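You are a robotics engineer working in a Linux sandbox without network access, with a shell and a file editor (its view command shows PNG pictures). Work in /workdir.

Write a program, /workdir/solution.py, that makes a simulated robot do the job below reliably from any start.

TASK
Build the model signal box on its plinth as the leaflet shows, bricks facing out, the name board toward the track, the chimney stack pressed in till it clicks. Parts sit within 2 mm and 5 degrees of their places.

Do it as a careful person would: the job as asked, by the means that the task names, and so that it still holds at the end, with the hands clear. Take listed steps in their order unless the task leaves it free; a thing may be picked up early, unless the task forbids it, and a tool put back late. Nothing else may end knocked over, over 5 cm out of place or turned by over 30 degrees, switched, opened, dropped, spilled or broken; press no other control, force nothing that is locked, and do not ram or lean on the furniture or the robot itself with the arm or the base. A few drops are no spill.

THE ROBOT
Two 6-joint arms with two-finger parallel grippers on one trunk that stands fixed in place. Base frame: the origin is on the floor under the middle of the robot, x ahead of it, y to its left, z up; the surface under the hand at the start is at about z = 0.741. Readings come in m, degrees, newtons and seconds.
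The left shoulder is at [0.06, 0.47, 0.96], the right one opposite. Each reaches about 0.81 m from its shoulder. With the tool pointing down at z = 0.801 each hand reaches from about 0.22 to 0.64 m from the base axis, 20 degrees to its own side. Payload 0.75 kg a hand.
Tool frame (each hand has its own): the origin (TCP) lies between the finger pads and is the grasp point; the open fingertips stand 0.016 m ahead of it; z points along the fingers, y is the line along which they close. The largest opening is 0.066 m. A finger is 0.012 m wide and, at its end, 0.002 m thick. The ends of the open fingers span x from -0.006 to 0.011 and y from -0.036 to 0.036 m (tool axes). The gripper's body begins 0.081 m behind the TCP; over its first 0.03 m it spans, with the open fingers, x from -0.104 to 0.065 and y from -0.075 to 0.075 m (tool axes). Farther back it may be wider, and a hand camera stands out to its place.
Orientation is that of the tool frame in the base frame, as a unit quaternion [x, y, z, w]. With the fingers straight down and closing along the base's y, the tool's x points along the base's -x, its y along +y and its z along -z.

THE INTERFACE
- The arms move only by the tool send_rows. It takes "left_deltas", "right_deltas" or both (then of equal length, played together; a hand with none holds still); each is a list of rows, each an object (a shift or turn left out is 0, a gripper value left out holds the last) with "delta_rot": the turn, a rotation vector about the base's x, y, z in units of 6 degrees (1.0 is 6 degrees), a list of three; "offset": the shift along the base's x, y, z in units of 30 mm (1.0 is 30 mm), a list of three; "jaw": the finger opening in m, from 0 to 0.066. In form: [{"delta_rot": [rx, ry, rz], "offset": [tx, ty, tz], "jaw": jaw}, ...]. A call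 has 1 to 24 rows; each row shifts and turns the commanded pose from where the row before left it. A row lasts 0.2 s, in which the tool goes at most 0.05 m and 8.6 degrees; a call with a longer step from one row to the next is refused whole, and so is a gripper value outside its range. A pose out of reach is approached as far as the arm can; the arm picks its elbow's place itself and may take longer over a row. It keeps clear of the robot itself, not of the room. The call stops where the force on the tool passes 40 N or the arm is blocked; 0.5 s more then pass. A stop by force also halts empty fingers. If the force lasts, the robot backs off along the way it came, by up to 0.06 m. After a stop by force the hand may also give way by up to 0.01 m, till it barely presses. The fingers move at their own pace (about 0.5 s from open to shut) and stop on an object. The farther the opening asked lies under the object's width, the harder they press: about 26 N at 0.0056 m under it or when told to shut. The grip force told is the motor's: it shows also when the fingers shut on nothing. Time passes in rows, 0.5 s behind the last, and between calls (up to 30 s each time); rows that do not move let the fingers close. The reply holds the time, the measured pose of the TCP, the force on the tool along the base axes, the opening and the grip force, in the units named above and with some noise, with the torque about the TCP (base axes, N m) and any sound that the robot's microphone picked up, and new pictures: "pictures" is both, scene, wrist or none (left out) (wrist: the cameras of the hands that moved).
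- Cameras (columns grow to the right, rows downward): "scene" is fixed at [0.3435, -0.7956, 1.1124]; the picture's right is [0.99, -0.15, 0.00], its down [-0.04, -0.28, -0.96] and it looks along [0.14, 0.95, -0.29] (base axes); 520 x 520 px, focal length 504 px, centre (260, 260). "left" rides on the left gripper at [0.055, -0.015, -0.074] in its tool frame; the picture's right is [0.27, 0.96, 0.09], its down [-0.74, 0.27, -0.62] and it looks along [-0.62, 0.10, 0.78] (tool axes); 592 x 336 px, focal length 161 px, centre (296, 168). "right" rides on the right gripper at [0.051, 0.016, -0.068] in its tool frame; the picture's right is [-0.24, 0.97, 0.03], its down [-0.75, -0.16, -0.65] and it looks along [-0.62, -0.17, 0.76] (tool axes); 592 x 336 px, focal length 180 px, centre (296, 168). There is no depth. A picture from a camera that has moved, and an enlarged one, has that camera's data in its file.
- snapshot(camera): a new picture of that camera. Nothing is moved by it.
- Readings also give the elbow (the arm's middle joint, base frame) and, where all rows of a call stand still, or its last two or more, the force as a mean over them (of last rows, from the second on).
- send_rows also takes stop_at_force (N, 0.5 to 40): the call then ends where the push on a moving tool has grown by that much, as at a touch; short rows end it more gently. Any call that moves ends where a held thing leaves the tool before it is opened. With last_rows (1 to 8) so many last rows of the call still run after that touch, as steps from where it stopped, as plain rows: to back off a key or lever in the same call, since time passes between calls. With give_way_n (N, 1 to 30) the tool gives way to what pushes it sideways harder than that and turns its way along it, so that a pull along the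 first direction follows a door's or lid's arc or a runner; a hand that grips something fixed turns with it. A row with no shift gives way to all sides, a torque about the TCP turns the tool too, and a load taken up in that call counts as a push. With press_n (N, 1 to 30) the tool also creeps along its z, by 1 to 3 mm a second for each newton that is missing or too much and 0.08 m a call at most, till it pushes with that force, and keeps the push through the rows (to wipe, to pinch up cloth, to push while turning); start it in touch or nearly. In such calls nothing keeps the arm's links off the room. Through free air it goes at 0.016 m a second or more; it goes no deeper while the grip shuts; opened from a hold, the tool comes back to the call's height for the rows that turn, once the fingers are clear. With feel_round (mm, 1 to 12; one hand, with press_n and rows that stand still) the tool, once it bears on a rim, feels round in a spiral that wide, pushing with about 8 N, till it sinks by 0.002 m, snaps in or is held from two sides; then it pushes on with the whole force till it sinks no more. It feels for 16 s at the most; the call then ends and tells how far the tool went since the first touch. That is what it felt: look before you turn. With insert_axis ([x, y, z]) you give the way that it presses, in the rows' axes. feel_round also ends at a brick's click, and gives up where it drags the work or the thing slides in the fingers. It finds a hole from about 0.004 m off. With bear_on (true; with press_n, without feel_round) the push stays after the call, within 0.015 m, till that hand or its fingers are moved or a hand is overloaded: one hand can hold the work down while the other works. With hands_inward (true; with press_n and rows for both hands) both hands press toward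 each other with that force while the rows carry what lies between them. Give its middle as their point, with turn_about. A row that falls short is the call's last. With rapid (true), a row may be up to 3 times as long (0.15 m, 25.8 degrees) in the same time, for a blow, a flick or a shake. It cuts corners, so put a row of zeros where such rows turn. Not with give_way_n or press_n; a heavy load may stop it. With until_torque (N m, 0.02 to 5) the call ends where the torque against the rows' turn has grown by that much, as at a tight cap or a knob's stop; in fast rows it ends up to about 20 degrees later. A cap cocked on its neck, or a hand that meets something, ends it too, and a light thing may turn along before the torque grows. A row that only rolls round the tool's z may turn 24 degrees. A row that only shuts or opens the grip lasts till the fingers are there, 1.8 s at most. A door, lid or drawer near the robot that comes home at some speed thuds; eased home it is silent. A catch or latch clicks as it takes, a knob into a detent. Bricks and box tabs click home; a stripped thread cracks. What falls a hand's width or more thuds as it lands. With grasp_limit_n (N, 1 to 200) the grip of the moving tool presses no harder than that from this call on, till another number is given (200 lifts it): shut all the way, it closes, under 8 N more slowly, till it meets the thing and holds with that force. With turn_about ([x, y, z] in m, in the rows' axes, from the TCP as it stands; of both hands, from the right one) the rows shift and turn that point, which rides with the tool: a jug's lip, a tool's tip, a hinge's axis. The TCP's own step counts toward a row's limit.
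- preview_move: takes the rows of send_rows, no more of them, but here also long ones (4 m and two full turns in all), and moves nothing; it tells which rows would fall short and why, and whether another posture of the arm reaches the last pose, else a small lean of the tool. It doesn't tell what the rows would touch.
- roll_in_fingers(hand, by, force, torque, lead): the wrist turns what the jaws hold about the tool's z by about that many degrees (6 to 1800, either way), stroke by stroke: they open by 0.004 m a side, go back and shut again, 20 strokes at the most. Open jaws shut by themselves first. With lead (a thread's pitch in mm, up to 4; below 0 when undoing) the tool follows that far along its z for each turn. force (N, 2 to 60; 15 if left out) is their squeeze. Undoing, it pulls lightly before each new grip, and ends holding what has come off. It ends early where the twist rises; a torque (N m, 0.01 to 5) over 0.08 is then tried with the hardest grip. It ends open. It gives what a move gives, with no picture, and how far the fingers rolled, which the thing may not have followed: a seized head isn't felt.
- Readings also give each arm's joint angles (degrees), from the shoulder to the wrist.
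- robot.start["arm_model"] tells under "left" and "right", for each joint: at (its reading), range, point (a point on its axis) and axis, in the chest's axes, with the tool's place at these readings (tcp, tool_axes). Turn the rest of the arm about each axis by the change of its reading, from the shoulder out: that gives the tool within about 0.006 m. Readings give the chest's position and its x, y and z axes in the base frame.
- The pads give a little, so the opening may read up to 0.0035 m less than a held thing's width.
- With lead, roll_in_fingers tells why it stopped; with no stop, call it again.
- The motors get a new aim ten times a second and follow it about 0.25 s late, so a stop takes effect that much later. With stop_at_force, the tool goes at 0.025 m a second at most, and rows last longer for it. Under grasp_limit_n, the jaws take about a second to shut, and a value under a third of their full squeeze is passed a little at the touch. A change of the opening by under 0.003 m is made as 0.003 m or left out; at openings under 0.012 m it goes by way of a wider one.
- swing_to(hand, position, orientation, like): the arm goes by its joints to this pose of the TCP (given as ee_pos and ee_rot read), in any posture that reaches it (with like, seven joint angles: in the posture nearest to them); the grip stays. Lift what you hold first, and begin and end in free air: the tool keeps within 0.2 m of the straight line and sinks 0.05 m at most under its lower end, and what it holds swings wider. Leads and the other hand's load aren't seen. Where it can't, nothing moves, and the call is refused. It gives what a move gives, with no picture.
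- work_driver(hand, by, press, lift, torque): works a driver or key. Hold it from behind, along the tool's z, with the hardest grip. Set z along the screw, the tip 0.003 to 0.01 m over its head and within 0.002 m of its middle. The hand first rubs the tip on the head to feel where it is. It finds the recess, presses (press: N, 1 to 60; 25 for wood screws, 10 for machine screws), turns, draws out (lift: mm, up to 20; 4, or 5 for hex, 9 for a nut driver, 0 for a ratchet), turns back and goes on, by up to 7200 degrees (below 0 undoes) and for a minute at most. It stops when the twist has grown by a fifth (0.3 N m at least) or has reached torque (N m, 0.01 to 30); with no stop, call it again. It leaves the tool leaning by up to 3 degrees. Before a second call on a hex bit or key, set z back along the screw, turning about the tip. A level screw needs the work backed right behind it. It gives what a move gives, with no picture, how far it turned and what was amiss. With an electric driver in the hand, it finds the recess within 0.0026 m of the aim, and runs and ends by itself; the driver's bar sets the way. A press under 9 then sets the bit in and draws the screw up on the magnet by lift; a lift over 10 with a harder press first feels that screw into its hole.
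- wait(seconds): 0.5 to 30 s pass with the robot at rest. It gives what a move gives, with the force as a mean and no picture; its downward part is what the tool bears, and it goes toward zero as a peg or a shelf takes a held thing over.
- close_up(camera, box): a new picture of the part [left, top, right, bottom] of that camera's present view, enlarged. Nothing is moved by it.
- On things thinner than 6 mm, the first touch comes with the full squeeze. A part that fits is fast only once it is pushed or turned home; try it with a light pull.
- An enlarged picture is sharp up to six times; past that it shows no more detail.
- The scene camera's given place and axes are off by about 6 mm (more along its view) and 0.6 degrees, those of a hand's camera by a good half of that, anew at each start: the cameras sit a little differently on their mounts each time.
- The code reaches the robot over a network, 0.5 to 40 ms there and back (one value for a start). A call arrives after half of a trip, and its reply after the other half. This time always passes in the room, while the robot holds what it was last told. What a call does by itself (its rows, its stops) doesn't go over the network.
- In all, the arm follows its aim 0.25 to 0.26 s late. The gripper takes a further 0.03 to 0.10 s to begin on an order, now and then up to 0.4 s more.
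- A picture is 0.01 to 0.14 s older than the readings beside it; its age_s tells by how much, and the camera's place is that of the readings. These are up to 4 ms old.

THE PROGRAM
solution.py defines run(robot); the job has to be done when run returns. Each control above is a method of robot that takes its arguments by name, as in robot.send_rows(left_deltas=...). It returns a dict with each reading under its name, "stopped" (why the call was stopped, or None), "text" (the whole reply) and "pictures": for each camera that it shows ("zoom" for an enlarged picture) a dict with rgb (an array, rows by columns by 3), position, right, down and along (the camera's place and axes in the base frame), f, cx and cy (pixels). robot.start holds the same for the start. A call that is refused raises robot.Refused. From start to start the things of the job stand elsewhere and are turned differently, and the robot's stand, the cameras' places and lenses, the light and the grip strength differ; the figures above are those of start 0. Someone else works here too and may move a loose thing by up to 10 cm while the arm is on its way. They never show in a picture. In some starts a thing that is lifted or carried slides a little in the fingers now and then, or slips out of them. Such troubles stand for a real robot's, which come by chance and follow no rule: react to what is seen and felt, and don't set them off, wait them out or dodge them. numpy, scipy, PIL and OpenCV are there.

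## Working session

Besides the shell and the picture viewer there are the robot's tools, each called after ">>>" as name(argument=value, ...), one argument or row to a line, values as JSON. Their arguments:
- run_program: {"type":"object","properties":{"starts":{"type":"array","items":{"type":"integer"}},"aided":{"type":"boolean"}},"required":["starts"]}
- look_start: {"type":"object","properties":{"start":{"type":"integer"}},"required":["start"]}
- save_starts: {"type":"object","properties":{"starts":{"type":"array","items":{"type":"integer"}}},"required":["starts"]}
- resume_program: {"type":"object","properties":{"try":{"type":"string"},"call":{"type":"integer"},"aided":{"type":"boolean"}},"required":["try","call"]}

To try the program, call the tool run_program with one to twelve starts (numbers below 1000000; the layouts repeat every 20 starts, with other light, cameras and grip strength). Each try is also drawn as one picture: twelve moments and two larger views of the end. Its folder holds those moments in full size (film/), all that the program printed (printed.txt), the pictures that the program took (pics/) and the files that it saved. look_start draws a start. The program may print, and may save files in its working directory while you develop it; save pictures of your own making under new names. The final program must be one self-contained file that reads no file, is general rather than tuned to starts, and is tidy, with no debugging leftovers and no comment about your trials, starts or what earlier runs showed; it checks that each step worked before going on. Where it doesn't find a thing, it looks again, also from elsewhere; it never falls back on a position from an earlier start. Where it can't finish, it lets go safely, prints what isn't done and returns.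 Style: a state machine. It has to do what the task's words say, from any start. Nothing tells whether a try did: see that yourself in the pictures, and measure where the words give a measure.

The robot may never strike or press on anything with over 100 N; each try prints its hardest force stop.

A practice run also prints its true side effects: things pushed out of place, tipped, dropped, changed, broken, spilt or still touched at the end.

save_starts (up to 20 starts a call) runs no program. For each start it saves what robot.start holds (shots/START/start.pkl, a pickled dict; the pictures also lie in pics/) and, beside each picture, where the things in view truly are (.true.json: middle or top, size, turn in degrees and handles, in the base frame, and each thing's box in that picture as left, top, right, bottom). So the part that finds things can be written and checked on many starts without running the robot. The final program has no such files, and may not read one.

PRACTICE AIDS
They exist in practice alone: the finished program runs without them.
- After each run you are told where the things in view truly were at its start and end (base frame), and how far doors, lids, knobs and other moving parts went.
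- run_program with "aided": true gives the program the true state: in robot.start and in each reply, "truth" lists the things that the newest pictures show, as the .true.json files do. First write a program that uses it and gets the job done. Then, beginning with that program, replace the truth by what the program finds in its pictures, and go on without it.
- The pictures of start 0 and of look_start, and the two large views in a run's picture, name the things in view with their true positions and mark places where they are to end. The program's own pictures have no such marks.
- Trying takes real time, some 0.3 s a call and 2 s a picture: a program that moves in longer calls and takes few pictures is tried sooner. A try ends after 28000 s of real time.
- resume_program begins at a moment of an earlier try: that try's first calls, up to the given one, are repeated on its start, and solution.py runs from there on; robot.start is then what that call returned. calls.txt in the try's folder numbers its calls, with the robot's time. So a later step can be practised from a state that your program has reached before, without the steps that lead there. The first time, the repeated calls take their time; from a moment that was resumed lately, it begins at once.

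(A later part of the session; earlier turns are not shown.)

```bash
cd /workdir && cat src/00_head.py src/10_geometry.py src/20_kit.py
```

```text
"""Builds the model signal box on its plinth.

Both arms are first calibrated against the plinth with their own cameras. Then a state machine
takes the parts in the leaflet's order: it finds one, plans a grasp, picks it up, measures how it
lies in the fingers, feeds it into its seat and checks in pictures that it sits there.

Lengths are in millimetres. A pose is a 4 x 4 matrix, in the base frame unless said otherwise.
"""

import copy
import dataclasses
import enum
import functools
import itertools

import cv2
import numpy as np
from numpy.linalg import inv
from scipy.spatial import ConvexHull
from scipy.spatial.distance import cdist
from scipy.spatial.transform import Rotation


# ---------------------------------------------------------------------------------------------
# Rigid motions
# ---------------------------------------------------------------------------------------------

X, Y, Z = np.eye(3)
STILL = np.eye(4)


def unit(v):
    v = np.asarray(v, float)
    return v / np.maximum(np.linalg.norm(v, axis=-1, keepdims=True), 1e-12)


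def rot(vector):
    return cv2.Rodrigues(np.asarray(vector, float))[0]


def rotvec(R):
    return Rotation.from_matrix(R).as_rotvec()


def pose(R=np.eye(3), p=(0, 0, 0)):
    T = np.eye(4)
    T[:3, :3], T[:3, 3] = R, p
    return T


def shift(p):
    return pose(p=p)


def turn(axis, degrees):
    return pose(rot(np.asarray(axis) * np.radians(degrees)))


def apply(T, points):
    if T.ndim > 2:
        return points @ T[..., :3, :3].swapaxes(-1, -2) + T[..., None, :3, 3]
    return np.asarray(points, float) @ T[:3, :3].T + T[:3, 3]


def twist(T):
    """A small motion as shift and rotation vector."""
    return np.r_[T[:3, 3], rotvec(T[:3, :3])]


def untwist(v):
    return pose(rot(v[3:]), v[:3])


def angle(A, B):
    """The turn between two poses, in degrees."""
    return np.degrees(np.arccos(np.clip((np.sum(A[:3, :3] * B[:3, :3]) - 1) / 2, -1, 1)))


def apart(A, B):
    return np.linalg.norm(A[:3, 3] - B[:3, 3])


def about(point, R):
    return pose(R[:3, :3], point - R[:3, :3] @ point)


def facing(point, direction):
    """A pose at the point with its z along the direction."""
    return pose(Rotation.align_vectors(direction, Z)[0].as_matrix(), point)


def between(A, B, steps):
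    """Evenly spaced poses that lead from one pose to another."""
    swing = rotvec(B[:3, :3] @ A[:3, :3].T)
    return [pose(rot(swing * t) @ A[:3, :3], A[:3, 3] + t * (B[:3, 3] - A[:3, 3]))
            for t in np.arange(1, steps + 1) / steps]


# ---------------------------------------------------------------------------------------------
# Shapes made of convex solids
# ---------------------------------------------------------------------------------------------

class Solid:
    """The hull of some corners. Trim shows in pictures, but neither hides nor hits anything."""

    def __init__(self, corners, material, trim=False):
        self.corners = np.array(corners, float)
        self.material = MATERIALS.index(material)
        planes = ConvexHull(self.corners).equations
        self.planes = planes[np.unique(planes.round(5) + 0.0, axis=0, return_index=True)[1]]
        self.on = np.abs(self.planes[:, :3] @ self.corners.T + self.planes[:, 3:]) < 1e-4
        self.paint = np.ptp(self.corners, axis=0).min() < 0.35
        self.trim = trim or self.paint

    def edges(self):
        for i, j in itertools.combinations(range(len(self.planes)), 2):
            shared = self.corners[self.on[i] & self.on[j]]
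            if len(shared) == 2:
                yield shared[0], shared[1], self.planes[i, :3], self.planes[j, :3]


def box(xs, ys, zs, material, trim=False):
    """A block; a single number stands for a span from minus to plus that much."""
    spans = [(-s, s) if np.isscalar(s) else s for s in (xs, ys, zs)]
    return Solid(list(itertools.product(*spans)), material, trim)


def drum(radius, zs, material, at=(0, 0), trim=False):
    ring = np.arange(16) * np.pi / 8
    return Solid([(at[0] + radius * np.cos(a), at[1] + radius * np.sin(a), z)
                  for a in ring for z in zs], material, trim)


def holed(xs, ys, zs, holes, material):
    """A slab with rectangular holes (xs, ys), cut into blocks."""
    cuts = sorted({*xs, *(x for hole in holes for x in hole[0])})
    blocks = []
    for strip in zip(cuts, cuts[1:]):
        stops = sorted([*ys, *(y for hx, hy in holes if hx[0] < np.mean(strip) < hx[1] for y in hy)])
        blocks += [box(strip, span, zs, material) for span in zip(stops[::2], stops[1::2])]
    return blocks


class Shape:
    """A union of solids, with the edges and surface points that can show in a picture."""

    def __init__(self, solids, spacing):
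        self.solids = solids
        runs = [run for solid in solids for edge in solid.edges() for run in self._runs(solid, *edge)]
        self.ends, self.inward, self.normals, self.sides = (np.array(c) for c in zip(*runs))
        surface = [np.concatenate(c) for c in zip(*(self._surface(s, spacing) for s in solids))]
        mixed = np.argsort(np.arange(len(surface[0])) * 0.618034 % 1)
        self.points, self.facing, self.materials = (c[mixed] for c in surface)
        bulk = [s for s in solids if not s.trim]
        self.hulls = [s.planes for s in bulk]
        self.lumps = [s.corners for s in bulk]
        self.coats = [(s.material, s.corners) for s in solids]
        corners = np.concatenate(self.lumps)
        self.corners = corners[ConvexHull(corners).vertices]
        self.low, self.high = corners.min(0), corners.max(0)
        self.middle = (self.low + self.high) / 2
        self.radius = np.linalg.norm(self.high - self.low) / 2

    def scaled(self, factor):
        other = copy.copy(self)
        for name in ('ends', 'points', 'corners', 'low', 'high', 'middle', 'radius'):
            setattr(other, name, getattr(self, name) * factor)
        other.hulls = [planes * [1, 1, 1, factor] for planes in self.hulls]
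        other.lumps = [corners * factor for corners in self.lumps]
        other.coats = [(material, corners * factor) for material, corners in self.coats]
        return other

    def _material_at(self, points, paint):
        found = np.full(len(points), -1)
        low, high = points.min(0), points.max(0)
        for s in self.solids:
            if (paint or not s.paint) and (s.corners.min(0) < high).all() and (s.corners.max(0) > low).all():
                found[(points @ s.planes[:, :3].T + s.planes[:, 3]).max(1) < 0] = s.material
        return found

    def _runs(self, solid, a, b, n1, n2):
        """The stretches of a solid's edge that are edges of the union too. Each comes with the
        direction, normal and material of the face on either side."""
        length = np.linalg.norm(b - a)
        if length < 0.6:
            return
        count = int(min(length * 2, 200)) + 1
        p = a + np.outer((np.arange(count) + 0.5) / count, b - a)
        d1, d2 = unit(n1 * (n1 @ n2) - n2), unit(n2 * (n1 @ n2) - n1)
        if solid.paint:
            if abs(n2[np.ptp(solid.corners, axis=0).argmin()]) > 0.9:
                n1, d1 = n2, d2
            probes = [p + 0.1 * d1 + 0.1 * n1, p - 0.1 * d1 - 0.4 * n1]
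        else:
            probes = [p + 0.1 * (u * d + v * n) for d, n in ((d1, n1), (d2, n2))
                      for u, v in ((1, 1), (-1, 1), (-1, -1))]
        kinds = zip(*(self._material_at(q, False) for q in probes))
        own, done = solid.material, 0
        for kind, group in itertools.groupby(kinds):
            ends = a + np.outer(np.array([done, done := done + len(list(group))]) / count, b - a)
            if solid.paint:
                if kind[0] < 0 <= kind[1]:
                    yield ends, (d1, -d1), (n1, n1), (own, kind[1])
            elif kind[0] < 0 and kind[3] < 0:
                yield ends, (d1, d2), (n1, n2), (own, own)
            elif kind[0] < 0 or kind[3] < 0:
                d, n, above, beyond = (d1, n1, *kind[1:3]) if kind[0] < 0 else (d2, n2, *kind[4:])
                if above >= 0:
                    yield ends, (d, n), (n, d), (own, above)
                elif beyond > own:
                    yield ends, (d, -d), (n, n), (own, beyond)

    def _surface(self, solid, spacing):
        points, normals = [], []
        for plane, on in zip(solid.planes, solid.on):
            face = solid.corners[on]
            u = unit(min(face[1:] - face[0], key=np.linalg.norm))
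            axes = np.array([u, np.cross(plane[:3], u)])
            flat = (face - face[0]) @ axes.T
            count = int(np.prod(np.ptp(flat, axis=0)) / spacing ** 2 + 0.5)
            spread = (0.5 + np.outer(np.arange(count), [0.7548777, 0.5698403])) % 1
            points.append(face[0] + (flat.min(0) + spread * np.ptp(flat, axis=0)) @ axes)
            normals.append(np.tile(plane[:3], (count, 1)))
        p, n = np.concatenate(points), np.concatenate(normals)
        keep = (p @ solid.planes[:, :3].T + solid.planes[:, 3]).max(1, initial=-1) < 1e-3
        if len(p):
            keep &= self._material_at(p + 0.02 * n, True) < 0
        return p[keep], n[keep], np.full(keep.sum(), solid.material)

    def hides(self, points, eye):
        """Whether the shape lies between each point and the eye."""
        hidden = np.zeros(len(points), bool)
        reach = np.linalg.norm(eye - points, axis=1)
        rays = (eye - points) / reach[:, None]
        to_middle = self.middle - points
        along = np.clip(np.sum(to_middle * rays, 1), 0, reach)
        near = np.flatnonzero(np.linalg.norm(to_middle - along[:, None] * rays, axis=1) < self.radius)
        if len(near):
            p, r, far = points[near].T, rays[near].T, reach[near]
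            for planes in self.hulls:
                rate = planes[:, :3] @ r + 1e-12
                t = -(planes[:, :3] @ p + planes[:, 3:] + 0.03) / rate
                enter = np.where(rate < 0, t, 0).max(0)
                leave = np.where(rate > 0, t, far).min(0)
                hidden[near[leave > np.maximum(enter, 0) + 0.05]] = True
        return hidden

    def distance(self, points):
        """About how far each point is from the shape; below zero inside it."""
        return np.min([(planes[:, :3] @ points.T + planes[:, 3:]).max(0) for planes in self.hulls], 0)


class Body:
    """A shape at a pose."""

    def __init__(self, shape, T):
        self.shape, self.T = shape, T

    @property
    def middle(self):
        return apply(self.T, self.shape.middle)

    def moved(self, motion):
        return Body(self.shape, motion @ self.T)

    def surroundings(self, margin):
        """The corners of a box round the body."""
        return apply(self.T, list(itertools.product(*zip(self.shape.low - margin, self.shape.high + margin))))

    def hides(self, points, eye):
        back = inv(self.T)
        return self.shape.hides(apply(back, points), apply(back, eye))

    def distance(self, points):
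        return self.shape.distance(apply(inv(self.T), points))


# ---------------------------------------------------------------------------------------------
# The kit at its full size. Each part has x along the track, y away from it and z up from its foot.
# ---------------------------------------------------------------------------------------------

BOX_X, BOX_Y, GROUND = -22, 13, 14     # middle of the building and top of the plinth
PIT = ((32.2, 78.8), (4.7, 21.3))
STOVE_SOCKET, DESK_SOCKET = ((-38.8, -25.2), (2.2, 15.8)), ((3.7, 24.3), (3.2, 15.8))
LEVER_SOCKET = ((-29.3, 17.3), (-15.8, -3.2))
CHIMNEY_SOCKET = ((-38.25, -25.75), (3.75, 16.25))

# Redness, blueness and brightness of each material against the board's wood, then their spreads.
TONES = {
    'wood': (0, 0, 0, .03, .05, .17), 'table': (-.1, .21, -.08, .03, .04, .17),
    'rack': (.08, .03, -.5, .05, .06, .25), 'ballast': (-.1, .21, -.3, .04, .05, .2),
    'stone': (-.08, .16, -.05, .04, .05, .25), 'concrete': (-.09, .16, .08, .03, .04, .2),
    'grass': (-.4, -.2, -.46, .07, .08, .2), 'sleeper': (-.02, .17, -.65, .06, .05, .25),
    'steel': (-.1, .2, 0, .05, .06, .35), 'brick': (.22, .12, -.32, .13, .08, .26),
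    'buff': (.06, .13, -.1, .04, .05, .2), 'plaster': (-.15, .33, .52, .03, .04, .17),
    'green': (-.38, 0, -.6, .16, .09, .25), 'deck': (.1, -.1, -.2, .05, .08, .2),
    'iron': (-.11, .26, -.92, .06, .08, .25), 'cream': (-.09, .11, .2, .04, .05, .27),
    'sign': (.3, .2, -.45, .2, .1, .3), 'slate': (-.2, .34, -.6, .04, .05, .2),
    'ridge': (.23, .17, -.39, .1, .08, .2), 'lead': (-.18, .33, -.15, .04, .06, .22),
    'tread': (.11, -.06, -.5, .09, .09, .38), 'walnut': (.11, .07, -.48, .08, .08, .23),
    'drawer': (.14, -.08, -.33, .06, .09, .26), 'paper': (-.11, .21, .35, .03, .03, .13),
    'pot': (.25, .03, -.35, .09, .11, .22), 'stack': (.24, .15, -.35, .15, .08, .24),
    'yellow': (.03, -.4, -.1, .08, .35, .3), 'red': (.45, .25, -.45, .33, .2, .3),
    'blue': (-.3, .65, -.45, .22, .28, .3), 'shade': (-.08, .1, -1, .12, .1, .35),
    'finger': (-.14, .3, -.85, .06, .08, .4),
}
MATERIALS = list(TONES)
WOOD, TABLE, SLEEPER = map(MATERIALS.index, ('wood', 'table', 'sleeper'))
# Each material has two looks: lit from above, and darker and warmer on a side or in shadow.
LOOK_TONES = np.array([np.add(tone[:3], side) for tone in TONES.values() for side in (0, (.05, -.11, -.55))])
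LOOK_SPREADS = np.array([np.multiply(tone[3:], side) for tone in TONES.values() for side in (1, 1.3)])


def mirrored(span):
    return (-span[1], -span[0]), span


def rack_solids():
    return [box((x - half, x + half), np.add(y, rail), (0, 9), 'rack') for rail in mirrored((2, 8))
            for x, y, half in ((-195, -32, 15), (-275, -32, 15), (-235, 48, 40), (-235, 118, 40))]


def plinth_solids():
    solids = [box(95, 57, (0, 8), 'stone'), *holed((-95, 95), (-57, 57), (8, GROUND), [PIT], 'ballast'),
              box(95, (42, 57), (GROUND, GROUND + 0.2), 'grass'),
              box((-63, 19), (-3, 29), (GROUND, GROUND + 0.1), 'concrete')]
    pier = (((41, 44.8), (12, 15.85)), ((41, 44.8), (20.15, 24)), ((44.8, 53), (15.85, 24)),
            ((49.15, 53), (12, 15.85)))
    solids += [box(np.add(BOX_X, x), np.add(BOX_Y, y), (GROUND, 62), 'brick')
               for xs, ys in pier for x in mirrored(xs) for y in mirrored(ys)]
    solids += [box((x - 1.55, x + 1.6), (-53, -23), (GROUND, 14.6), 'sleeper', True)
               for x in -93 + 8.25 * np.arange(23)]
    return solids + [box(95, (y - 0.6, y + 0.6), (14.6, 16.3), 'steel', True) for y in (-46.75, -29.25)]


def window(x, z, half):
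    panes = [box(np.add(x, xs), (-2, -1.9), np.add(z, zs), 'iron')
             for xs in mirrored((0.5, half - 0.9)) for zs in mirrored((0.5, half + 1))]
    stones = [box((x - half - 1.5, x + half + 1.5), (-2.7, -1.7), zs, 'stone', True)
              for zs in ((z - half - 4.5, z - half - 2.4), (z + half + 2, z + half + 5.4))]
    return [box((x - half, x + half), (-1.9, -1.7), (z - half - 2.4, z + half + 2), 'cream'),
            *panes, *stones]


def wall_solids(half, material, *fittings):
    return [box(half, 1.7, (0, 47.7), material), box(half - 4, (1.7, 1.8), (0, 47.7), 'plaster'), *fittings]


def floor_solids():
    sockets = [STOVE_SOCKET, DESK_SOCKET, LEVER_SOCKET]
    return [box(40.5, 15.5, (0, 6), 'shade'), box(53, 24, (6, 10), 'green'),
            *holed((-48.7, 48.7), (-19.7, 19.7), (10, 16), sockets, 'deck'),
            *(box(*socket, (10, 10.1), 'iron') for socket in sockets)]


def cabin_solids():
    solids = []
    for zs, material in (((0, 18), 'cream'), ((18, 20), 'green'), ((43, 50), 'cream')):
        solids += holed((-52, 52), (-23, 23), zs, [((-49, 49), (-20, 20))], material)
    for ys in mirrored((20, 23.02)):
        solids += [box((x - 1.4, x + 1.4), ys, (0, 49.8), 'green') for x in (-30, -10, 10, 30)]
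    for xs in mirrored((49, 52.02)):
        solids += [box(xs, ys, (0, 49.8), 'green') for ys in (1.5, *mirrored((20, 23.02)))]
    return solids + [box(32, (-24, -23), (6, 16), 'sign', True), box((52, 52.4), 8, (2, 42), 'green', True)]


def roof_solids():
    slopes = [(x, y, 10) for x in (-57, 57) for y in (-28, 28)] + [(-32, 0, 26), (32, 0, 26)]
    return [box(48, 19, (0, 6), 'shade'), box(57, 28, (6, 10), 'green'), Solid(slopes, 'slate'),
            box(33, 1.5, (25.2, 27.8), 'ridge'),
            *holed((-41.5, -22.5), (0.5, 19.5), (12, 33), [CHIMNEY_SOCKET], 'lead')]


def stair_solids():
    outline = ((-23, 6), (23, 6), (23, 10), (-13, 58), (-23, 58))
    solids = [box(23, 8, (0, 6), 'stone'), box((-23, -12), 6.5, (56.5, 58), 'tread')]
    solids += [Solid([(x, y, z) for x, z in outline for y in ys], 'green') for ys in mirrored((6.5, 8))]
    flight = ((22, 6), (22.9, 10), (-12.2, 56.8), (-17, 56.8))
    return solids + [Solid([(x, y, z) for x, z in flight for y in (-6.5, 6.5)], 'tread')]


def lever_solids():
    solids = [box(23, 6, (0, 17), 'iron')]
    colours = 'yellow red red blue iron blue red yellow'.split()
    for x, colour in zip(np.linspace(-19, 19, 8), colours):
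        solids += [box((x - 1, x + 1), 1.2, (17, 30), colour),
                   box((x - 0.7, x + 0.7), 0.7, (30, 35), 'steel')]
    return solids


def desk_solids():
    drawers = [box(8, ys, (z, z + 4.2), 'drawer') for ys in mirrored((6, 6.2)) for z in (9, 14, 19)]
    return [box(10, 6, (0, 25), 'walnut'), box(6, 4, (25, 25.3), 'paper'), *drawers]


def stove_solids():
    return [box(6.5, 6.5, (0, 7), 'iron'), drum(6.25, (7, 25), 'iron'), drum(2, (25, 40), 'iron')]


def chimney_solids():
    shaft = [(x * h, y * h, z) for x in (-1, 1) for y in (-1, 1) for h, z in ((5, 0), (6, 1), (6, 22.5))]
    return [Solid(shaft, 'stack'), box(7, 7, (22.5, 25), 'stone'), drum(2.6, (25, 33), 'pot')]


@dataclasses.dataclass(frozen=True)
class Part:
    """How a part looks, where it goes and how it can be handled."""

    solids: list
    parent: str          # what it is seated in
    seat: np.ndarray     # its pose there
    depth: float         # how far it slides in
    foot: tuple          # half the length and width of what slides in
    grips: tuple         # closing axis, width and places at which it can be pinched
    rests: tuple         # the directions of the sides on which it can lie, but for its foot
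    folds: int = 1       # it looks the same after this fraction of a turn
    early: float = 3     # how far short of its seat it may be let go
    inset: tuple = (2.2, 2.2)    # how far inside the seat's corner its lowest corner first dips in
    tilt: tuple = (8, 8)         # the slopes of its foot at that moment, in degrees
    skew: float = 0              # and by how many degrees its far end is turned away from that corner's side
    corners: tuple = ((1, 1), (1, -1), (-1, 1), (-1, -1))
    slant: float = 0             # how far it keeps off along x for each millimetre above its seat


def wall(half, x, y, yaw, *looks):
    grips = [(Y, 3.4, [(a * half, 0, z) for a in (0, -0.25, 0.25) for z in (37, 42)]),
             (Z, 47.7, [(a * half, 0, 23.85) for a in (-0.6, 0.6)])]
    if 2 * half < 50:
        grips.append((X, 2 * half, [(0, 0, 42)]))
    return Part(wall_solids(half, *looks), 'plinth', shift((BOX_X + x, BOX_Y + y, GROUND)) @ turn(Z, yaw), 48,
                (half, 1.7), tuple(grips), (Y, -Y), early=18, inset=(1.3, 1.3), tilt=(90 / half, 9), skew=16 / half)


PARTS = {
    'flue wall': wall(44.3, 0, 18, 180, 'buff', box((26, 42), (-6, -1.7), (12, 47.7), 'buff')),
    'two-window wall': wall(44.3, 0, -18, 0, 'brick', *window(-20, 25.5, 8), *window(20, 25.5, 8)),
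    'one-window wall': wall(15.3, 47, 0, 90, 'buff', *window(0, 29.5, 6)),
    'door wall': wall(15.3, -47, 0, -90, 'brick', box(8, (-2, -1.7), (0, 38), 'green'),
                      box(10, (-3.2, -1.7), (38, 43.1), 'stone', True)),
    'floor': Part(floor_solids(), 'plinth', shift((BOX_X, BOX_Y, 56)), 6, (40.5, 15.5),
                  ((Y, 48, [(0, 0, 8), (-15, 0, 8), (15, 0, 8)]),), (Z,), tilt=(1.8, 4)),
    'stairs': Part(stair_solids(), 'plinth', shift((55.5, 13, 8)), 6, (23, 8),
                   ((Y, 16, [(-11, 0, 32), (-14, 0, 44), (-2, 0, 22)]),), (Y, -Y, -X),
                   inset=(1.8, 2), tilt=(4, 7), corners=((1, 1), (1, -1)), slant=0.3),
    'desk': Part(desk_solids(), 'floor', shift((14, 9.5, 10)), 6, (10, 6),
                 ((Y, 12, [(0, 0, 17)]), (X, 20, [(0, 0, 17)])), (Y, X, Z), folds=2, tilt=(5, 8)),
    'stove': Part(stove_solids(), 'floor', shift((-32, 9, 10)), 6, (6.5, 6.5),
                  ((Y, 12.5, [(0, 0, 18)]), (X, 12.5, [(0, 0, 18)])), (Y,), folds=4),
    'lever frame': Part(lever_solids(), 'floor', shift((-6, -9.5, 10)), 6, (23, 6),
                        ((Y, 12, [(0, 0, 13), (-6, 0, 13), (8, 0, 13)]), (X, 46, [(0, 0, 13)])), (Y, -Y),
                        tilt=(2.5, 8)),
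    'cabin': Part(cabin_solids(), 'floor', shift((0, 0, 10)), 6, (49, 20),
                  ((Y, 46, [(0, 0, 43), (-20, 0, 43), (20, 0, 43)]),
                   (X, 3, [(-50.5, 0, 44), (50.5, 0, 44)])),
                  (Y, -Y, Z), inset=(-2.2, -1.8), tilt=(1.5, 3.5), corners=((1, 1), (-1, 1))),
    'roof': Part(roof_solids(), 'cabin', shift((0, 0, 44)), 6, (48, 19),
                 ((Y, 56, [(0, 0, 8), (-15, 0, 8), (15, 0, 8)]),), (Z + Y / 2, Z - Y / 2),
                 inset=(1.5, 1.5), tilt=(1.5, 3.5)),
    'chimney': Part(chimney_solids(), 'roof', shift((-32, 10, 26.7)), 6.3, (6, 6),
                    ((Y, 12, [(0, 0, 17)]), (X, 12, [(0, 0, 17)])), (Y,), folds=4, inset=(1.8, 1.8)),
}
WALLS = [name for name in PARTS if name.endswith('wall')]
GROUNDS = {'table': ([box(420, (-170, 240), (-12, -11), 'table')], 12),
           'board': ([box(320, (-102, 188), (-11, 0), 'wood'), *rack_solids()], 8),
           'plinth': (plinth_solids(), 3)}


@functools.cache
def full_size(name):
    return Shape(PARTS[name].solids, 1.2) if name in PARTS else Shape(*GROUNDS[name])
```

```bash
cd /workdir && cat src/30_vision.py src/40_arm.py
```

```text
# ---------------------------------------------------------------------------------------------
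# Matching shapes with pictures
# ---------------------------------------------------------------------------------------------

def sample(image, pixels):
    """The image's values at an array of pixel positions; zero outside it."""
    flat = np.asarray(pixels, np.float32).reshape(len(pixels), -1, 2)
    return cv2.remap(image, flat, None, cv2.INTER_LINEAR).reshape(pixels.shape[:-1] + image.shape[2:])


class View:
    """A picture, its camera's pose and lens, and the pieces of the robot that stand in its way."""

    def __init__(self, camera, rgb, f, centre, T, blockers=()):
        self.camera, self.rgb, self.f, self.centre, self.T = camera, rgb, f, centre, T
        self.blockers = list(blockers)
        self.size = np.array(rgb.shape[1::-1])
        self.cast = np.zeros(3, np.float32)
        self.free = np.ones(rgb.shape[:2], np.float32)
        self.grounds = dict.fromkeys((WOOD, TABLE), np.ones(rgb.shape[:2], np.uint8))
        self._cache = {}

    def _cached(self, key, make):
        if key not in self._cache:
            self._cache[key] = make()
        return self._cache[key]

    def forget(self):
        """Drops all that has been worked out from the picture."""
        self._cache.clear()

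    @property
    def eye(self):
        return self.T[:3, 3]

    @property
    def smooth(self):
        return self._cached('smooth', lambda: cv2.GaussianBlur(self.rgb.astype(np.float32), (0, 0), 0.7))

    @property
    def tones(self):
        """Redness, blueness and brightness, on a log scale."""
        mix = np.array([[1, -1, 0], [0, -1, 1], [1 / 3, 1 / 3, 1 / 3]])
        return self._cached('tones', lambda: cv2.transform(np.log(self.smooth + 10), mix))

    def move(self, motion):
        self.T, self.blockers = motion @ self.T, [body.moved(motion) for body in self.blockers]
        return self

    def moved(self, motion):
        return copy.copy(self).move(motion)

    def project(self, points):
        q = apply(inv(self.T), points)
        return q[..., :2] / np.maximum(q[..., 2:], 0.01) * self.f + self.centre

    def pixels_per_mm(self, point):
        return self.f / max((point - self.eye) @ self.T[:3, 2], 1)

    def frames(self, points, border=3):
        pixels = self.project(points)
        return ((pixels > border) & (pixels < self.size - 1 - border)).all(-1)

    def sees(self, points, bodies):
        seen = np.ones(len(points), bool)
        for body in bodies:
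            seen[seen] = ~body.hides(points[seen], self.eye)
        return seen

    def reduced(self, factor):
        """The same view with pixels about that many times as large."""
        factor = 2 ** (max(round(2 * np.log2(factor)), 0) / 2)

        def shrunk(image):
            return cv2.resize(image, None, fx=1 / factor, fy=1 / factor, interpolation=cv2.INTER_AREA)

        def make():
            small = View(self.camera, shrunk(self.rgb), self.f / factor, (self.centre + 0.5) / factor - 0.5, self.T)
            small.cast, small.free = self.cast, shrunk(self.free)
            small.grounds = {material: shrunk(region) for material, region in self.grounds.items()}
            return small

        small = self._cached(factor, make)
        small.T, small.blockers = self.T, self.blockers
        return small

    def _cover(self, lumps):
        covered = np.zeros(self.free.shape, np.uint8)
        for corners in lumps:
            if ((corners - self.eye) @ self.T[:3, 2]).min() > 0:
                outline = np.clip(self.project(corners), -3e4, 3e4).round().astype(np.int32)
                cv2.fillConvexPoly(covered, cv2.convexHull(outline), 1)
        return covered

    def mask(self, bodies, grounds=()):
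        """Leaves the pixels that these bodies and the blockers cover out of all searches. The materials of
        the grounds count as background wherever these are; the table does so round the board."""
        rim = np.ones((5, 5))
        lumps = [apply(body.T, corners) for body in (*self.blockers, *bodies) for corners in body.shape.lumps]
        self.free = np.float32(1 - cv2.dilate(self._cover(lumps), rim))
        if grounds:
            coats = [(material, apply(body.T, corners)) for body in grounds for material, corners in body.shape.coats]
            regions = {k: self._cover(corners for material, corners in coats if material == k) for k in dict(coats)}
            regions[TABLE] = 1 - regions[WOOD]
            self.grounds = {k: cv2.dilate(region, rim, iterations=2) for k, region in regions.items() if region.any()}
        self.forget()

    def balance(self, bodies):
        """Finds the picture's exposure and colour cast from the bodies that it is known to show."""
        differences = []
        for body in bodies:
            points, looks, _ = facets(self, body, bodies, 6000, True)
            if len(points):
                pixels = self.project(points)
                differences += list((sample(self.tones, pixels) - LOOK_TONES[looks])[sample(self.free, pixels) > 0.9])
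        if len(differences) < 10:
            differences = self.tones[self.free == self.free.max()][::20] - LOOK_TONES[0]
        self.cast = np.median(differences, 0).astype(np.float32)
        self.forget()

    def _likeness(self, look):
        spread = LOOK_SPREADS[look]
        mix = np.c_[np.diag(1 / spread), -(LOOK_TONES[look] + self.cast) / spread]
        distance = cv2.transform(np.square(cv2.transform(self.tones, mix)), np.ones((1, 3)))
        return np.float32(1 / spread.prod()) / np.square(np.square(1 + distance / 6))

    def _background(self, but):
        return self._cached(('background', but), lambda: sum(
            region * self._likeness(2 * k + side) for k, region in self.grounds.items() for side in (0, 1) if k != but))

    def evidence(self, look):
        """From 1 where a pixel has that look to -1 where it has that of the background."""
        def make():
            own, ground = self._likeness(look), self._background(look // 2 if look // 2 in (WOOD, TABLE) else None)
            return (own - ground - 20) / (own + ground + 40) * self.free

        return self._cached(('evidence', look), make)

    @property
    def grain(self):
        """The strength of the edges, as a vector at twice the angle of their normal."""
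        def make():
            image = np.log(self.smooth + 25)
            gx, gy = cv2.Sobel(image, -1, 1, 0), cv2.Sobel(image, -1, 0, 1)
            xx, xy, yy = (cv2.transform(m, np.ones((1, 3))) for m in (gx * gx, gx * gy, gy * gy))
            return np.dstack([xx - yy, 2 * xy]) * (self.free / (xx + yy + 0.5))[..., None]

        return self._cached('grain', make)


def facets(view, body, bodies, most, framed):
    """Points of the body's surface that face the camera, with their looks and apparent shares of it."""
    shape = body.shape
    points, normals = apply(body.T, shape.points[:most]), shape.facing[:most] @ body.T[:3, :3].T
    slant = np.sum(normals * unit(view.eye - points), 1)
    keep = (slant > 0.15) & (view.frames(points) if framed else True)
    keep[keep] = view.sees(points[keep], bodies)
    looks = 2 * shape.materials[:most] + (normals[:, 2] < 0.5)
    return points[keep], looks[keep], slant[keep] / len(points)


class Outline:
    """Pieces of a body's edges, each some pixels long, that a view can see past the given bodies."""

    def __init__(self, view, body, bodies, length, framed=True):
        shape = body.shape
        ends = apply(body.T, shape.ends)
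        span = np.linalg.norm(np.diff(view.project(ends), axis=1)[:, 0], axis=1)
        count = np.where(span > 2.5, np.clip(np.round(span / length), 1, 150), 0).astype(int)
        k = np.repeat(np.arange(len(count)), count)
        steps = (ends[k, 1] - ends[k, 0]) / count[k, None]
        points = ends[k, 0] + steps * (np.arange(len(k)) - (np.cumsum(count) - count)[k] + 0.5)[:, None]
        normals = shape.normals[k] @ body.T[:3, :3].T
        facing = np.einsum('nkj,nj->nk', normals, view.eye - points) > 0
        bend = np.sum(normals[:, 0] * normals[:, 1], 1)
        rounded = (bend > 0.9) & (bend < 0.999) & facing.all(1)
        keep = facing.any(1) & ~rounded & (view.frames(points, 4) if framed else True)
        keep[keep] = view.sees(points[keep], bodies)
        self.points, self.runs = points[keep], k[keep]
        self.pixels = view.project(self.points)
        self.along = (view.project(self.points + 0.01 * steps[keep]) - self.pixels) * 100
        self.across = unit(self.along) @ np.array([[0, 1], [-1, 0]])
        crease = facing[keep].all(1) & (shape.sides[self.runs, 0] == shape.sides[self.runs, 1])
        self.weights = np.minimum(np.linalg.norm(self.along, axis=1) / length, 1) * np.where(crease, 0.5, 1)
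        self.weights[shape.sides[self.runs, 0] == SLEEPER] *= 0.2    # one looks like the next

    def steps_nearby(self, view, reach):
        """The steps in colour across each piece: how far off they lie and how clear they are."""
        across, along = np.arange(-reach - 2, reach + 3), np.linspace(-0.4, 0.4, 5)
        grid = (self.pixels[:, None, None] + self.along[:, None, None] * along[:, None, None]
                + self.across[:, None, None] * across[:, None])
        profile = sample(view.smooth, np.clip(grid, 0, view.size - 1)).mean(1)
        slope = np.linalg.norm((profile[:, 2:] - profile[:, :-2]) / (profile.mean(1, keepdims=True) + 25), axis=2)
        before, at, after = slope[:, :-2], slope[:, 1:-1], slope[:, 2:]
        peak = (at >= before) & (at > after) & (at > 0.04)
        fraction = np.where(peak, 0.5 * (before - after) / np.minimum(before - 2 * at + after, -1e-6), 0)
        return across[2:-2] + fraction, np.where(peak, at / (at + 0.15), 0)


def sweep(views, bodies, motions, step, others=(), blend=(0.5, 1)):
    """How well the bodies match the views, in a blend of colours and edges, after each of these motions."""
    total, weight = np.zeros(len(motions)), np.full(len(motions), 0.3)
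    for whole, body in itertools.product(views, bodies):
        scale = whole.pixels_per_mm(body.middle)
        inside = np.flatnonzero(whole.frames(apply(motions, body.middle[None])[:, 0], -0.5 * body.shape.radius * scale))
        if not len(inside):
            continue
        view = whole.reduced(step * scale / 2)
        lens = np.array([[view.f, 0, view.centre[0]], [0, view.f, view.centre[1]], [0, 0, 1]]) @ inv(view.T)[:3]
        lenses = np.ascontiguousarray((lens @ motions[inside]).transpose(1, 2, 0), np.float32)

        def read(image, points):
            u, v, w = np.c_[points, np.ones(len(points))].astype(np.float32) @ lenses
            w = np.maximum(w, 1)
            return cv2.remap(image, u / w, v / w, cv2.INTER_LINEAR)

        points, looks, areas = facets(view, body, (*bodies, *others), 400 if len(motions) > 1 else 6000, False)
        length = max(3.0, body.shape.radius * view.pixels_per_mm(body.middle) / 6)
        outline = Outline(view, body, (*bodies, *others), length, False)
        if len(points) < 10 or len(outline.points) < 5:
            continue
        colour = sum(areas[looks == k] @ read(view.evidence(k), points[looks == k]) for k in set(looks))
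        nx, ny = outline.across.T
        wanted = np.c_[nx * nx - ny * ny, 2 * nx * ny] * (outline.weights / outline.weights.sum())[:, None]
        edges = np.einsum('nmk,nk->m', read(view.grain, outline.points), wanted.astype(np.float32))
        broadness = min(7 * areas.sum(), 1)
        total[inside] += broadness * (blend[0] * colour / areas.sum() + blend[1] * edges)
        weight[inside] += broadness * read(view.free, points[::4]).mean(0)
    return total / weight


def grid(anchor, reach, step, turns=(0,), lifts=(0,)):
    """Motions that shift things over a disc in the anchor's x and y, turn them about its z and
    lift them along it."""
    marks = np.arange(-(reach // step), reach // step + 1) * step
    spots = [(x, y, z) for x in marks for y in marks for z in lifts if np.hypot(x, y) <= reach + step / 2]
    local = np.tile([turn(Z, degrees) for degrees in turns], (len(spots), 1, 1))
    local[:, :3, 3] = np.repeat(spots, len(turns), 0)
    return anchor @ local @ inv(anchor)


def scan(views, bodies, starts, motions, step, others=()):
    """For each motion to start with, the best one to follow it: scores and whole motions, the best first."""
    found = []
    for start in starts:
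        scores = sweep(views, [body.moved(start) for body in bodies], motions, step, others)
        found.append((scores.max(), motions[scores.argmax()] @ start))
    return sorted(found, key=lambda item: -item[0])


class Freedom:
    """A small motion that some bodies and views may have made together. It is known to about
    `spread`: three shifts along the anchor's axes and three turns about them, in degrees."""

    def __init__(self, members, anchor, spread):
        self.members, self.anchor = members, anchor
        self.spread = np.r_[spread[:3], np.radians(spread[3:])]


def unsteady(views, factor=1):
    """The freedoms that stand for how well the cameras' poses are known."""
    return [Freedom([view], view.T, factor * np.repeat((0.3, 0.03) if view.camera == 'scene' else (0.6, 0.15), 3))
            for view in views]


class Fit:
    """The motions that lay some bodies' edges on those in the views. The first freedom is the main
    one and begins with `start`."""

    def __init__(self, views, bodies, others, freedoms, reaches=(8, 6, 4, 3, 2), start=STILL):
        self.freedoms, self.x = freedoms, np.zeros((len(freedoms), 6))
        self.x[0] = twist(inv(freedoms[0].anchor) @ start @ freedoms[0].anchor)
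        prior = np.diag(1 / np.concatenate([freedom.spread for freedom in freedoms]) ** 2)
        self.information, self.tallies = prior, {}
        for reach in reaches:
            moved = {thing: thing.moved(self.motion_of(thing)) for thing in (*views, *bodies)}
            rows = {(view, body): row for view in views for body in bodies
                    if (row := self._rows(view, body, moved, [*map(moved.get, bodies), *others], reach))}
            if not rows:
                break
            slopes, offsets, clarity, weights = (np.concatenate(c) for c in zip(*rows.values()))
            change, each = np.zeros(self.x.size), np.arange(len(slopes))
            for width in np.geomspace(reach / 2, max(reach / 5, 0.6), 6):
                votes = clarity / (1 + ((offsets - (slopes @ change)[:, None]) / width) ** 2 / 2) ** 2
                best = votes.argmax(1)
                trust = votes[each, best] * weights / width ** 2
                self.information = slopes.T * trust @ slopes + prior
                pull = slopes.T @ (trust * offsets[each, best]) - prior @ self.x.ravel()
                change = np.linalg.solve(self.information, pull)
            self.x = np.array([twist(untwist(step) @ untwist(x)) for step, x in zip(change.reshape(-1, 6), self.x)])
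            firsts = np.cumsum([0, *(len(row[0]) for row in rows.values())])[:-1]
< truncated lines 294-306 >
...pull @ camera.T[:3, :3].T @ freedom.anchor[:3, :3]
                slopes[:, k] = np.c_[local, np.cross(apply(inv(freedom.anchor), outline.points), local)]
        return slopes.reshape(len(q), -1), *outline.steps_nearby(view, reach), outline.weights

    def _motions(self):
        return [freedom.anchor @ untwist(x) @ inv(freedom.anchor) for freedom, x in zip(self.freedoms, self.x)]

    @property
    def motion(self):
        return self._motions()[0]

    def motion_of(self, thing):
        motions = [motion for motion, freedom in zip(self._motions(), self.freedoms) if thing in freedom.members]
        return functools.reduce(np.matmul, motions, STILL)

    def tally(self, *things):
        """How many pieces of edge, of these bodies and in these views, were found and how many sought."""
        return sum((tally for pair, tally in self.tallies.items() if set(things) <= set(pair)), np.zeros(2))

    def share_of(self, *things):
        found, sought = self.tally(*things)
        return found / (sought + 1)

    @property
    def share(self):
        return self.share_of()


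def best_fit(starts, *terms):
    """The best of the fits that begin with these motions; a very good one ends the search."""
    best = None
    for start in starts:
        fit = Fit(*terms, start=start)
        if not best or fit.share > best.share + 0.01:
            best = fit
        if best.share > 0.85:
            break
    return best


def nudges(T, size):
    """No motion, then shifts either way along the axes of a pose."""
    return [STILL, *(shift(sign * size * axis) for axis in T[:3, :3].T for sign in (1, -1))]


# ---------------------------------------------------------------------------------------------
# The gripper, in the tool's axes, with the origin between the ends of the fingers
# ---------------------------------------------------------------------------------------------

WIDE_OPEN = 66.0


def finger_shape(side):
    def slab(outline, thickest):
        return Solid([(x, side * y, z) for x, z in outline
                      for y in (-0.102 * z, min(1.75 - 0.437 * z, thickest))], 'finger')

    ring = np.arange(16) * np.pi / 8
    return Shape([slab([(-4.95, 0), (4.95, 0), (15.55, -53), (-24.1, -53)], 25),
                  slab([(-24.1, -53), (15, -53), (15, -72), (-31, -72)], 24.5),
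                  slab(zip(12.1 + 12.2 * np.cos(ring), -67.1 + 12.2 * np.sin(ring)), 24),
                  slab([(-23, -72), (17, -72), (17, -90), (-23, -90)], 27)], spacing=4)


FINGERS = {side: finger_shape(side) for side in (1, -1)}
CAMERA_OUTLINE = ((27, -100), (53, -82), (67, -96), (53, -110))
BRACKET_OUTLINE = ((-42, -155), (-42, -138), (-108, -110), (-126, -140), (-85, -160))
HAND = Shape([box((-23, 22), 77, (-121, -90), 'finger'), box((-42, 18), 25, (-230, -112), 'finger'),
              Solid([(x, y, z) for x, z in CAMERA_OUTLINE for y in (-28, 28)], 'finger'),
              Solid([(x, y, z) for x, z in BRACKET_OUTLINE for y in (-22, 22)], 'finger')], spacing=9)
FINGER_POINTS = np.array([(x, y, z) for z in (0, -2, -5, -8, -12, -16, -21, -27, -34, -42, -53, -65, -78)
                          for x in np.linspace(-5 + 0.36 * z, 5 - (0.2 if z > -55 else 0.3) * z, 4)
                          for y in (-0.1 * z, min(1.75 - 0.44 * z, 26))])
HAND_POINTS = np.concatenate([HAND.points[:260], *HAND.lumps])


def finger_points(opening):
    """Points on both fingers; for an array of openings, one set for each."""
    one = FINGER_POINTS + np.multiply.outer(opening, Y / 2)[..., None, :]
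    return np.concatenate([one, one * (1, -1, 1)], -2)


def fingers_at(tool, opening):
    return [Body(shape, tool @ shift(Y * side * opening / 2)) for side, shape in FINGERS.items()]


# ---------------------------------------------------------------------------------------------
# The arms
# ---------------------------------------------------------------------------------------------

UPPER_ARM, FOREARM, WRIST_TO_TCP, CRANK = 305.85, 300.0, 199.7, np.radians(11.23)
TCP_TO_TIPS = shift((3.5, 0, 16))
TOOL_AXES = np.array([[0, 0, 1], [0, 1, 0], [-1, 0, 0.0]])
DOWN = pose(np.diag([-1.0, 1, -1]))
BEAM = Body(Shape([box((0, 180), (y, y + 118), (773, 833), 'finger') for y in range(-590, 590, 118)], 100), STILL)
JOINT_LOW, JOINT_HIGH = np.radians([[-120, -60, 26, -110, 10, -170], [120, 67, 165, 110, 121, 170]])
OVERRUN = np.radians([30, 2, 3, 40, 3, 3])                 # by how much the joints may pass those working ranges
SAG = np.radians([0, 0.17, 0.08, 0.8, 0.2, 0])             # of each joint, for a newton metre of load
PLAY = np.radians([0.15, 0.85, 0.3, 0.2, 0.15, 0.2])       # by how much friction holds a joint back
SMALLEST_STEP = np.radians([0.03, 0.04, 0.06, 0.08, 0.08, 0.15])


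class Trouble(Exception):
    """A step did not come out as it should have."""


class Blocked(Trouble):
    """An arm was stopped on its way."""


def spin(axis, angles):
    """Rotation matrices about a coordinate axis."""
    R = np.zeros(np.shape(angles) + (3, 3))
    a, b = (axis + 1) % 3, (axis + 2) % 3
    R[..., axis, axis] = 1
    R[..., a, a] = R[..., b, b] = np.cos(angles)
    R[..., b, a], R[..., a, b] = np.sin(angles), -np.sin(angles)
    return R


def camera_pose(picture):
    axes = np.array([picture['right'], picture['down'], picture['along']]).T
    return pose(Rotation.from_matrix(axes).as_matrix(), np.array(picture['position']) * 1000)


class Arm:
    """One arm. `errors` tells how its readings are off: for each joint an offset, a sag under the
    arm's weight and two terms that go round with it; last, a shift and turn of the fingers.
    `bias` is what pictures add to that for the place where the hand now is."""

    ERROR_SPREADS = np.array([[0.05] * 6, [0, 0.005, 0.005, 0.015, 0.015, 0], [0.004] * 6, [0.004] * 6,
                              [0.7, 0.5, 1.2, 0.004, 0.004, 0.004]])

    def __init__(self, robot, name):
        self.robot, self.name = robot, name
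        self.side = 1 if name == 'left' else -1
        self.shoulder = np.array([60.0, 470 * self.side, 960])
        self.errors, self.bias = np.zeros_like(self.ERROR_SPREADS), STILL
        self.clicks = 0
        self._take(robot.start)
        self.command = self.forward(self.q - SAG * self.loads(self.q))
        picture = robot.start['pictures'][name]
        self.mount = inv(self.reading @ TCP_TO_TIPS) @ camera_pose(picture)
        self.f, self.size = picture['f'], np.array(picture['rgb'].shape[1::-1])
        self.gaze = unit((0, -0.28 * self.size[1], self.f))
        self.home = np.radians([-10 * self.side, -28, 95, 0, 80, 0])

    # Kinematics; all of it takes arrays of postures or poses as well.

    def _links(self, q):
        waist = spin(2, q[..., 0])
        elbow = self.shoulder + (waist @ spin(1, q[..., 1] + CRANK))[..., 2] * UPPER_ARM
        forearm = waist @ spin(1, q[..., 1] + q[..., 2] - np.pi / 2) @ spin(0, q[..., 3])
        hand = forearm @ spin(1, q[..., 4]) @ spin(0, q[..., 5]) @ TOOL_AXES
        return waist, elbow, forearm, elbow + forearm[..., 0] * FOREARM, hand

    def forward(self, q):
        *_, wrist, hand = self._links(q)
        T = np.zeros(q.shape[:-1] + (4, 4))
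        T[..., :3, :3], T[..., :3, 3], T[..., 3, 3] = hand, wrist + hand[..., 2] * WRIST_TO_TCP, 1
        return T

    def inverse(self, T):
        x, y, z = np.moveaxis(T[..., :3, 3] - T[..., :3, 2] * WRIST_TO_TCP - self.shoulder, -1, 0)
        far = np.clip(np.sqrt(x * x + y * y + z * z), 10, UPPER_ARM + FOREARM - 0.1)
        waist = np.arctan2(y, x)
        upper = np.arctan2(np.hypot(x, y), z) - np.arccos((UPPER_ARM ** 2 + far ** 2 - FOREARM ** 2) / (2 * UPPER_ARM * far))
        bend = np.arccos((far ** 2 - UPPER_ARM ** 2 - FOREARM ** 2) / (2 * UPPER_ARM * FOREARM))
        M = spin(1, np.pi / 2 - upper - bend) @ spin(2, -waist) @ T[..., :3, :3] @ TOOL_AXES.T
        return np.stack([waist, upper - CRANK, bend + CRANK, np.arctan2(M[..., 1, 0], -M[..., 2, 0]),
                         np.arccos(np.clip(M[..., 0, 0], -1, 1)), np.arctan2(M[..., 0, 1], M[..., 0, 2])], -1)

    def loads(self, q):
        """Roughly the torques that the arm's weight puts on its joints, in newton metres."""
        waist, elbow, forearm, wrist, hand = self._links(q)
        weights = ((self.shoulder / 3 + elbow / 1.5, 7.8), (0.35 * elbow + 0.65 * wrist, 6.9),
                   (wrist + 95 * hand[..., 2], 7.4))
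        hinges = ((self.shoulder, waist[..., 1], 0), (elbow, waist[..., 1], 1), (wrist, forearm[..., 0], 2),
                  (wrist, forearm[..., 1], 2))
        torques = np.zeros(q.shape)
        for joint, (point, axis, first) in enumerate(hinges, 1):
            lever = sum((centre - point) * newtons for centre, newtons in weights[first:]) / 1000
            torques[..., joint] = lever[..., 0] * axis[..., 1] - lever[..., 1] * axis[..., 0]
        return torques

    def _misreading(self, q):
        offset, sag, sine, cosine, _ = self.errors
        return offset + sag * self.loads(q) + sine * np.sin(q) + cosine * np.cos(q)

    def tool_at(self, q):
        return self.bias @ self.forward(q + self._misreading(q)) @ TCP_TO_TIPS @ untwist(self.errors[-1])

    def camera_at(self, q):
        return self.tool_at(q) @ self.mount

    def posture(self, tool):
        """The joint readings at which the fingers truly are at this pose."""
        true = self.inverse(inv(self.bias) @ tool @ inv(TCP_TO_TIPS @ untwist(self.errors[-1])))
        return true - self._misreading(true - self._misreading(true))

    def leeway(self, tool):
        """By how many degrees the joints stay inside their working ranges at this pose."""
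        q = self.posture(tool)
        return np.degrees(np.minimum(q - JOINT_LOW, JOINT_HIGH - q).min(-1))

    @property
    def tool(self):
        return self.tool_at(self.q)

    def beads(self, q):
        """The centres and radii of balls that cover the arm."""
        _, elbow, _, wrist, _ = self._links(q)
        links = np.r_[np.linspace(self.shoulder, elbow, 8), np.linspace(elbow, wrist, 8)]
        hand = apply(self.tool_at(q), np.r_[HAND_POINTS[::3], finger_points(self.opening)[::5]])
        return np.r_[links, hand], np.repeat([55, 12], [len(links), len(hand)])

    def clearance(self, other, postures):
        """How near the arm comes to the other one in these postures."""
        theirs, their_radii = other.beads(other.q)
        return min((cdist(own, theirs) - radii[:, None] - their_radii).min() for own, radii in map(self.beads, postures))

    def sight_pose(self, target, orientation, distance):
        """The pose with that orientation from which the camera sees the target clear of the fingers."""
        tool = orientation.copy()
        tool[..., :3, 3] = target - tool[..., :3, :3] @ apply(self.mount, distance * self.gaze)
        return tool

    # Motion

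    def _take(self, reply):
        self.reply = reply
        self.clicks += any(word in str(reply.get('heard')) for word in ('snap', 'click'))
        self.reading = pose(Rotation.from_quat(reply[self.name + '_ee_rot']).as_matrix(),
                            np.array(reply[self.name + '_ee_pos']) * 1000)
        self.q = self.inverse(self.reading)
        self.opening = reply[self.name + '_grip_width'] * 1000
        self.lift = reply[self.name + '_ft_force'][2]

    def _send(self, rows, **options):
        try:
            self._take(self.robot.send_rows(**{self.name + '_deltas': rows}, **options))
        except self.robot.Refused as refusal:
            raise Trouble(f'the {self.name} arm refuses a move: {refusal}') from refusal
        if self.reply['stopped']:
            self.command = self.reading
            raise Blocked(f"the {self.name} arm stopped: {self.reply['stopped']}")

    @property
    def aim(self):
        """The posture that the motors are told to take."""
        return self.inverse(self.command)

    def drive(self, postures):
        """Gives the motors these postures as their aims, one for each row."""
        for first in range(0, len(postures), 24):
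            poses = [self.command, *self.forward(np.array(postures[first:first + 24]))]
            self._send([{'offset': ((B[:3, 3] - A[:3, 3]) / 30).tolist(),
                         'delta_rot': (np.degrees(rotvec(B[:3, :3] @ A[:3, :3].T)) / 6).tolist()}
                        for A, B in zip(poses, poses[1:])])
            self.command = poses[-1]

    def ramp(self, start, end, pace=30.0):
        """Postures from one to another, with the tool going about `pace` from each to the next."""
        fine = self.forward(np.linspace(start, end, 21))
        rows = max(max(apart(a, b) / pace, angle(a, b) / (pace / 4)) for a, b in zip(fine, fine[1:])) * 20
        return list(np.linspace(start, end, int(rows) + 2)[1:])

    def along(self, tools, q):
        """The postures that lead on from one through these poses, as nearly as the joints' ranges allow."""
        postures = np.unwrap([q, *self.posture(np.array(tools))], axis=0)[1:]
        return list(np.clip(postures, JOINT_LOW - OVERRUN, JOINT_HIGH + OVERRUN))

    def move(self, postures, pace=30.0, rest=1, learn=0.0):
        """Moves through these postures and rests at the last. The aims lead the joints by their sag and
        friction; in free air, a share of the error that is left is learnt for the next move."""
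        q, aims = self.q, [self.aim]
        for goal in postures:
            lead = PLAY * np.clip((goal - q) / SMALLEST_STEP, -1, 1)
            first, last = (posture + lead - SAG * self.loads(posture) for posture in (q, goal))
            aims += self.ramp(aims[-1], first) + self.ramp(first, last, pace)
            q = goal
        self.drive(aims[1:] + aims[-1:] * rest)
        if np.abs(q - self.q).max() > 0.2:
            self.command = self.reading
            raise Blocked(f'the {self.name} arm did not get where it was sent')
        self.command = self.forward(aims[-1] - learn * np.clip(q - self.q, -0.03, 0.03))

    def follow(self, tools, pace, **options):
        self.move(self.along(tools, self.q), pace, **options)

    def bear_down(self, hardest):
        """Pushes straight down on what the fingers touch, harder in steps up to that many newtons or till
        it clicks, and eases off again. Each joint's aim gets ahead by as much as the joint gives way."""
        start, levers = self.aim, (self.tool[2, 3] - self.tool_at(self.q + 1e-3 * np.eye(6))[:, 2, 3])
        clicks = self.clicks
        for newtons in range(4, hardest + 1, 4):
            if self.clicks == clicks:
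                self.drive([start + SAG * levers * min(n, newtons) for n in range(newtons - 3, newtons + 3)])
                trace('press', newtons, self.tool[:3, 3], np.array(self.reply[self.name + '_ft_force']), self.clicks)
        self.drive(self.ramp(self.aim, start, 3))

    def grip(self, opening, force=200):
        self._send([{'jaw': float(np.clip(opening, 0, WIDE_OPEN)) / 1000}], grasp_limit_n=force)
```

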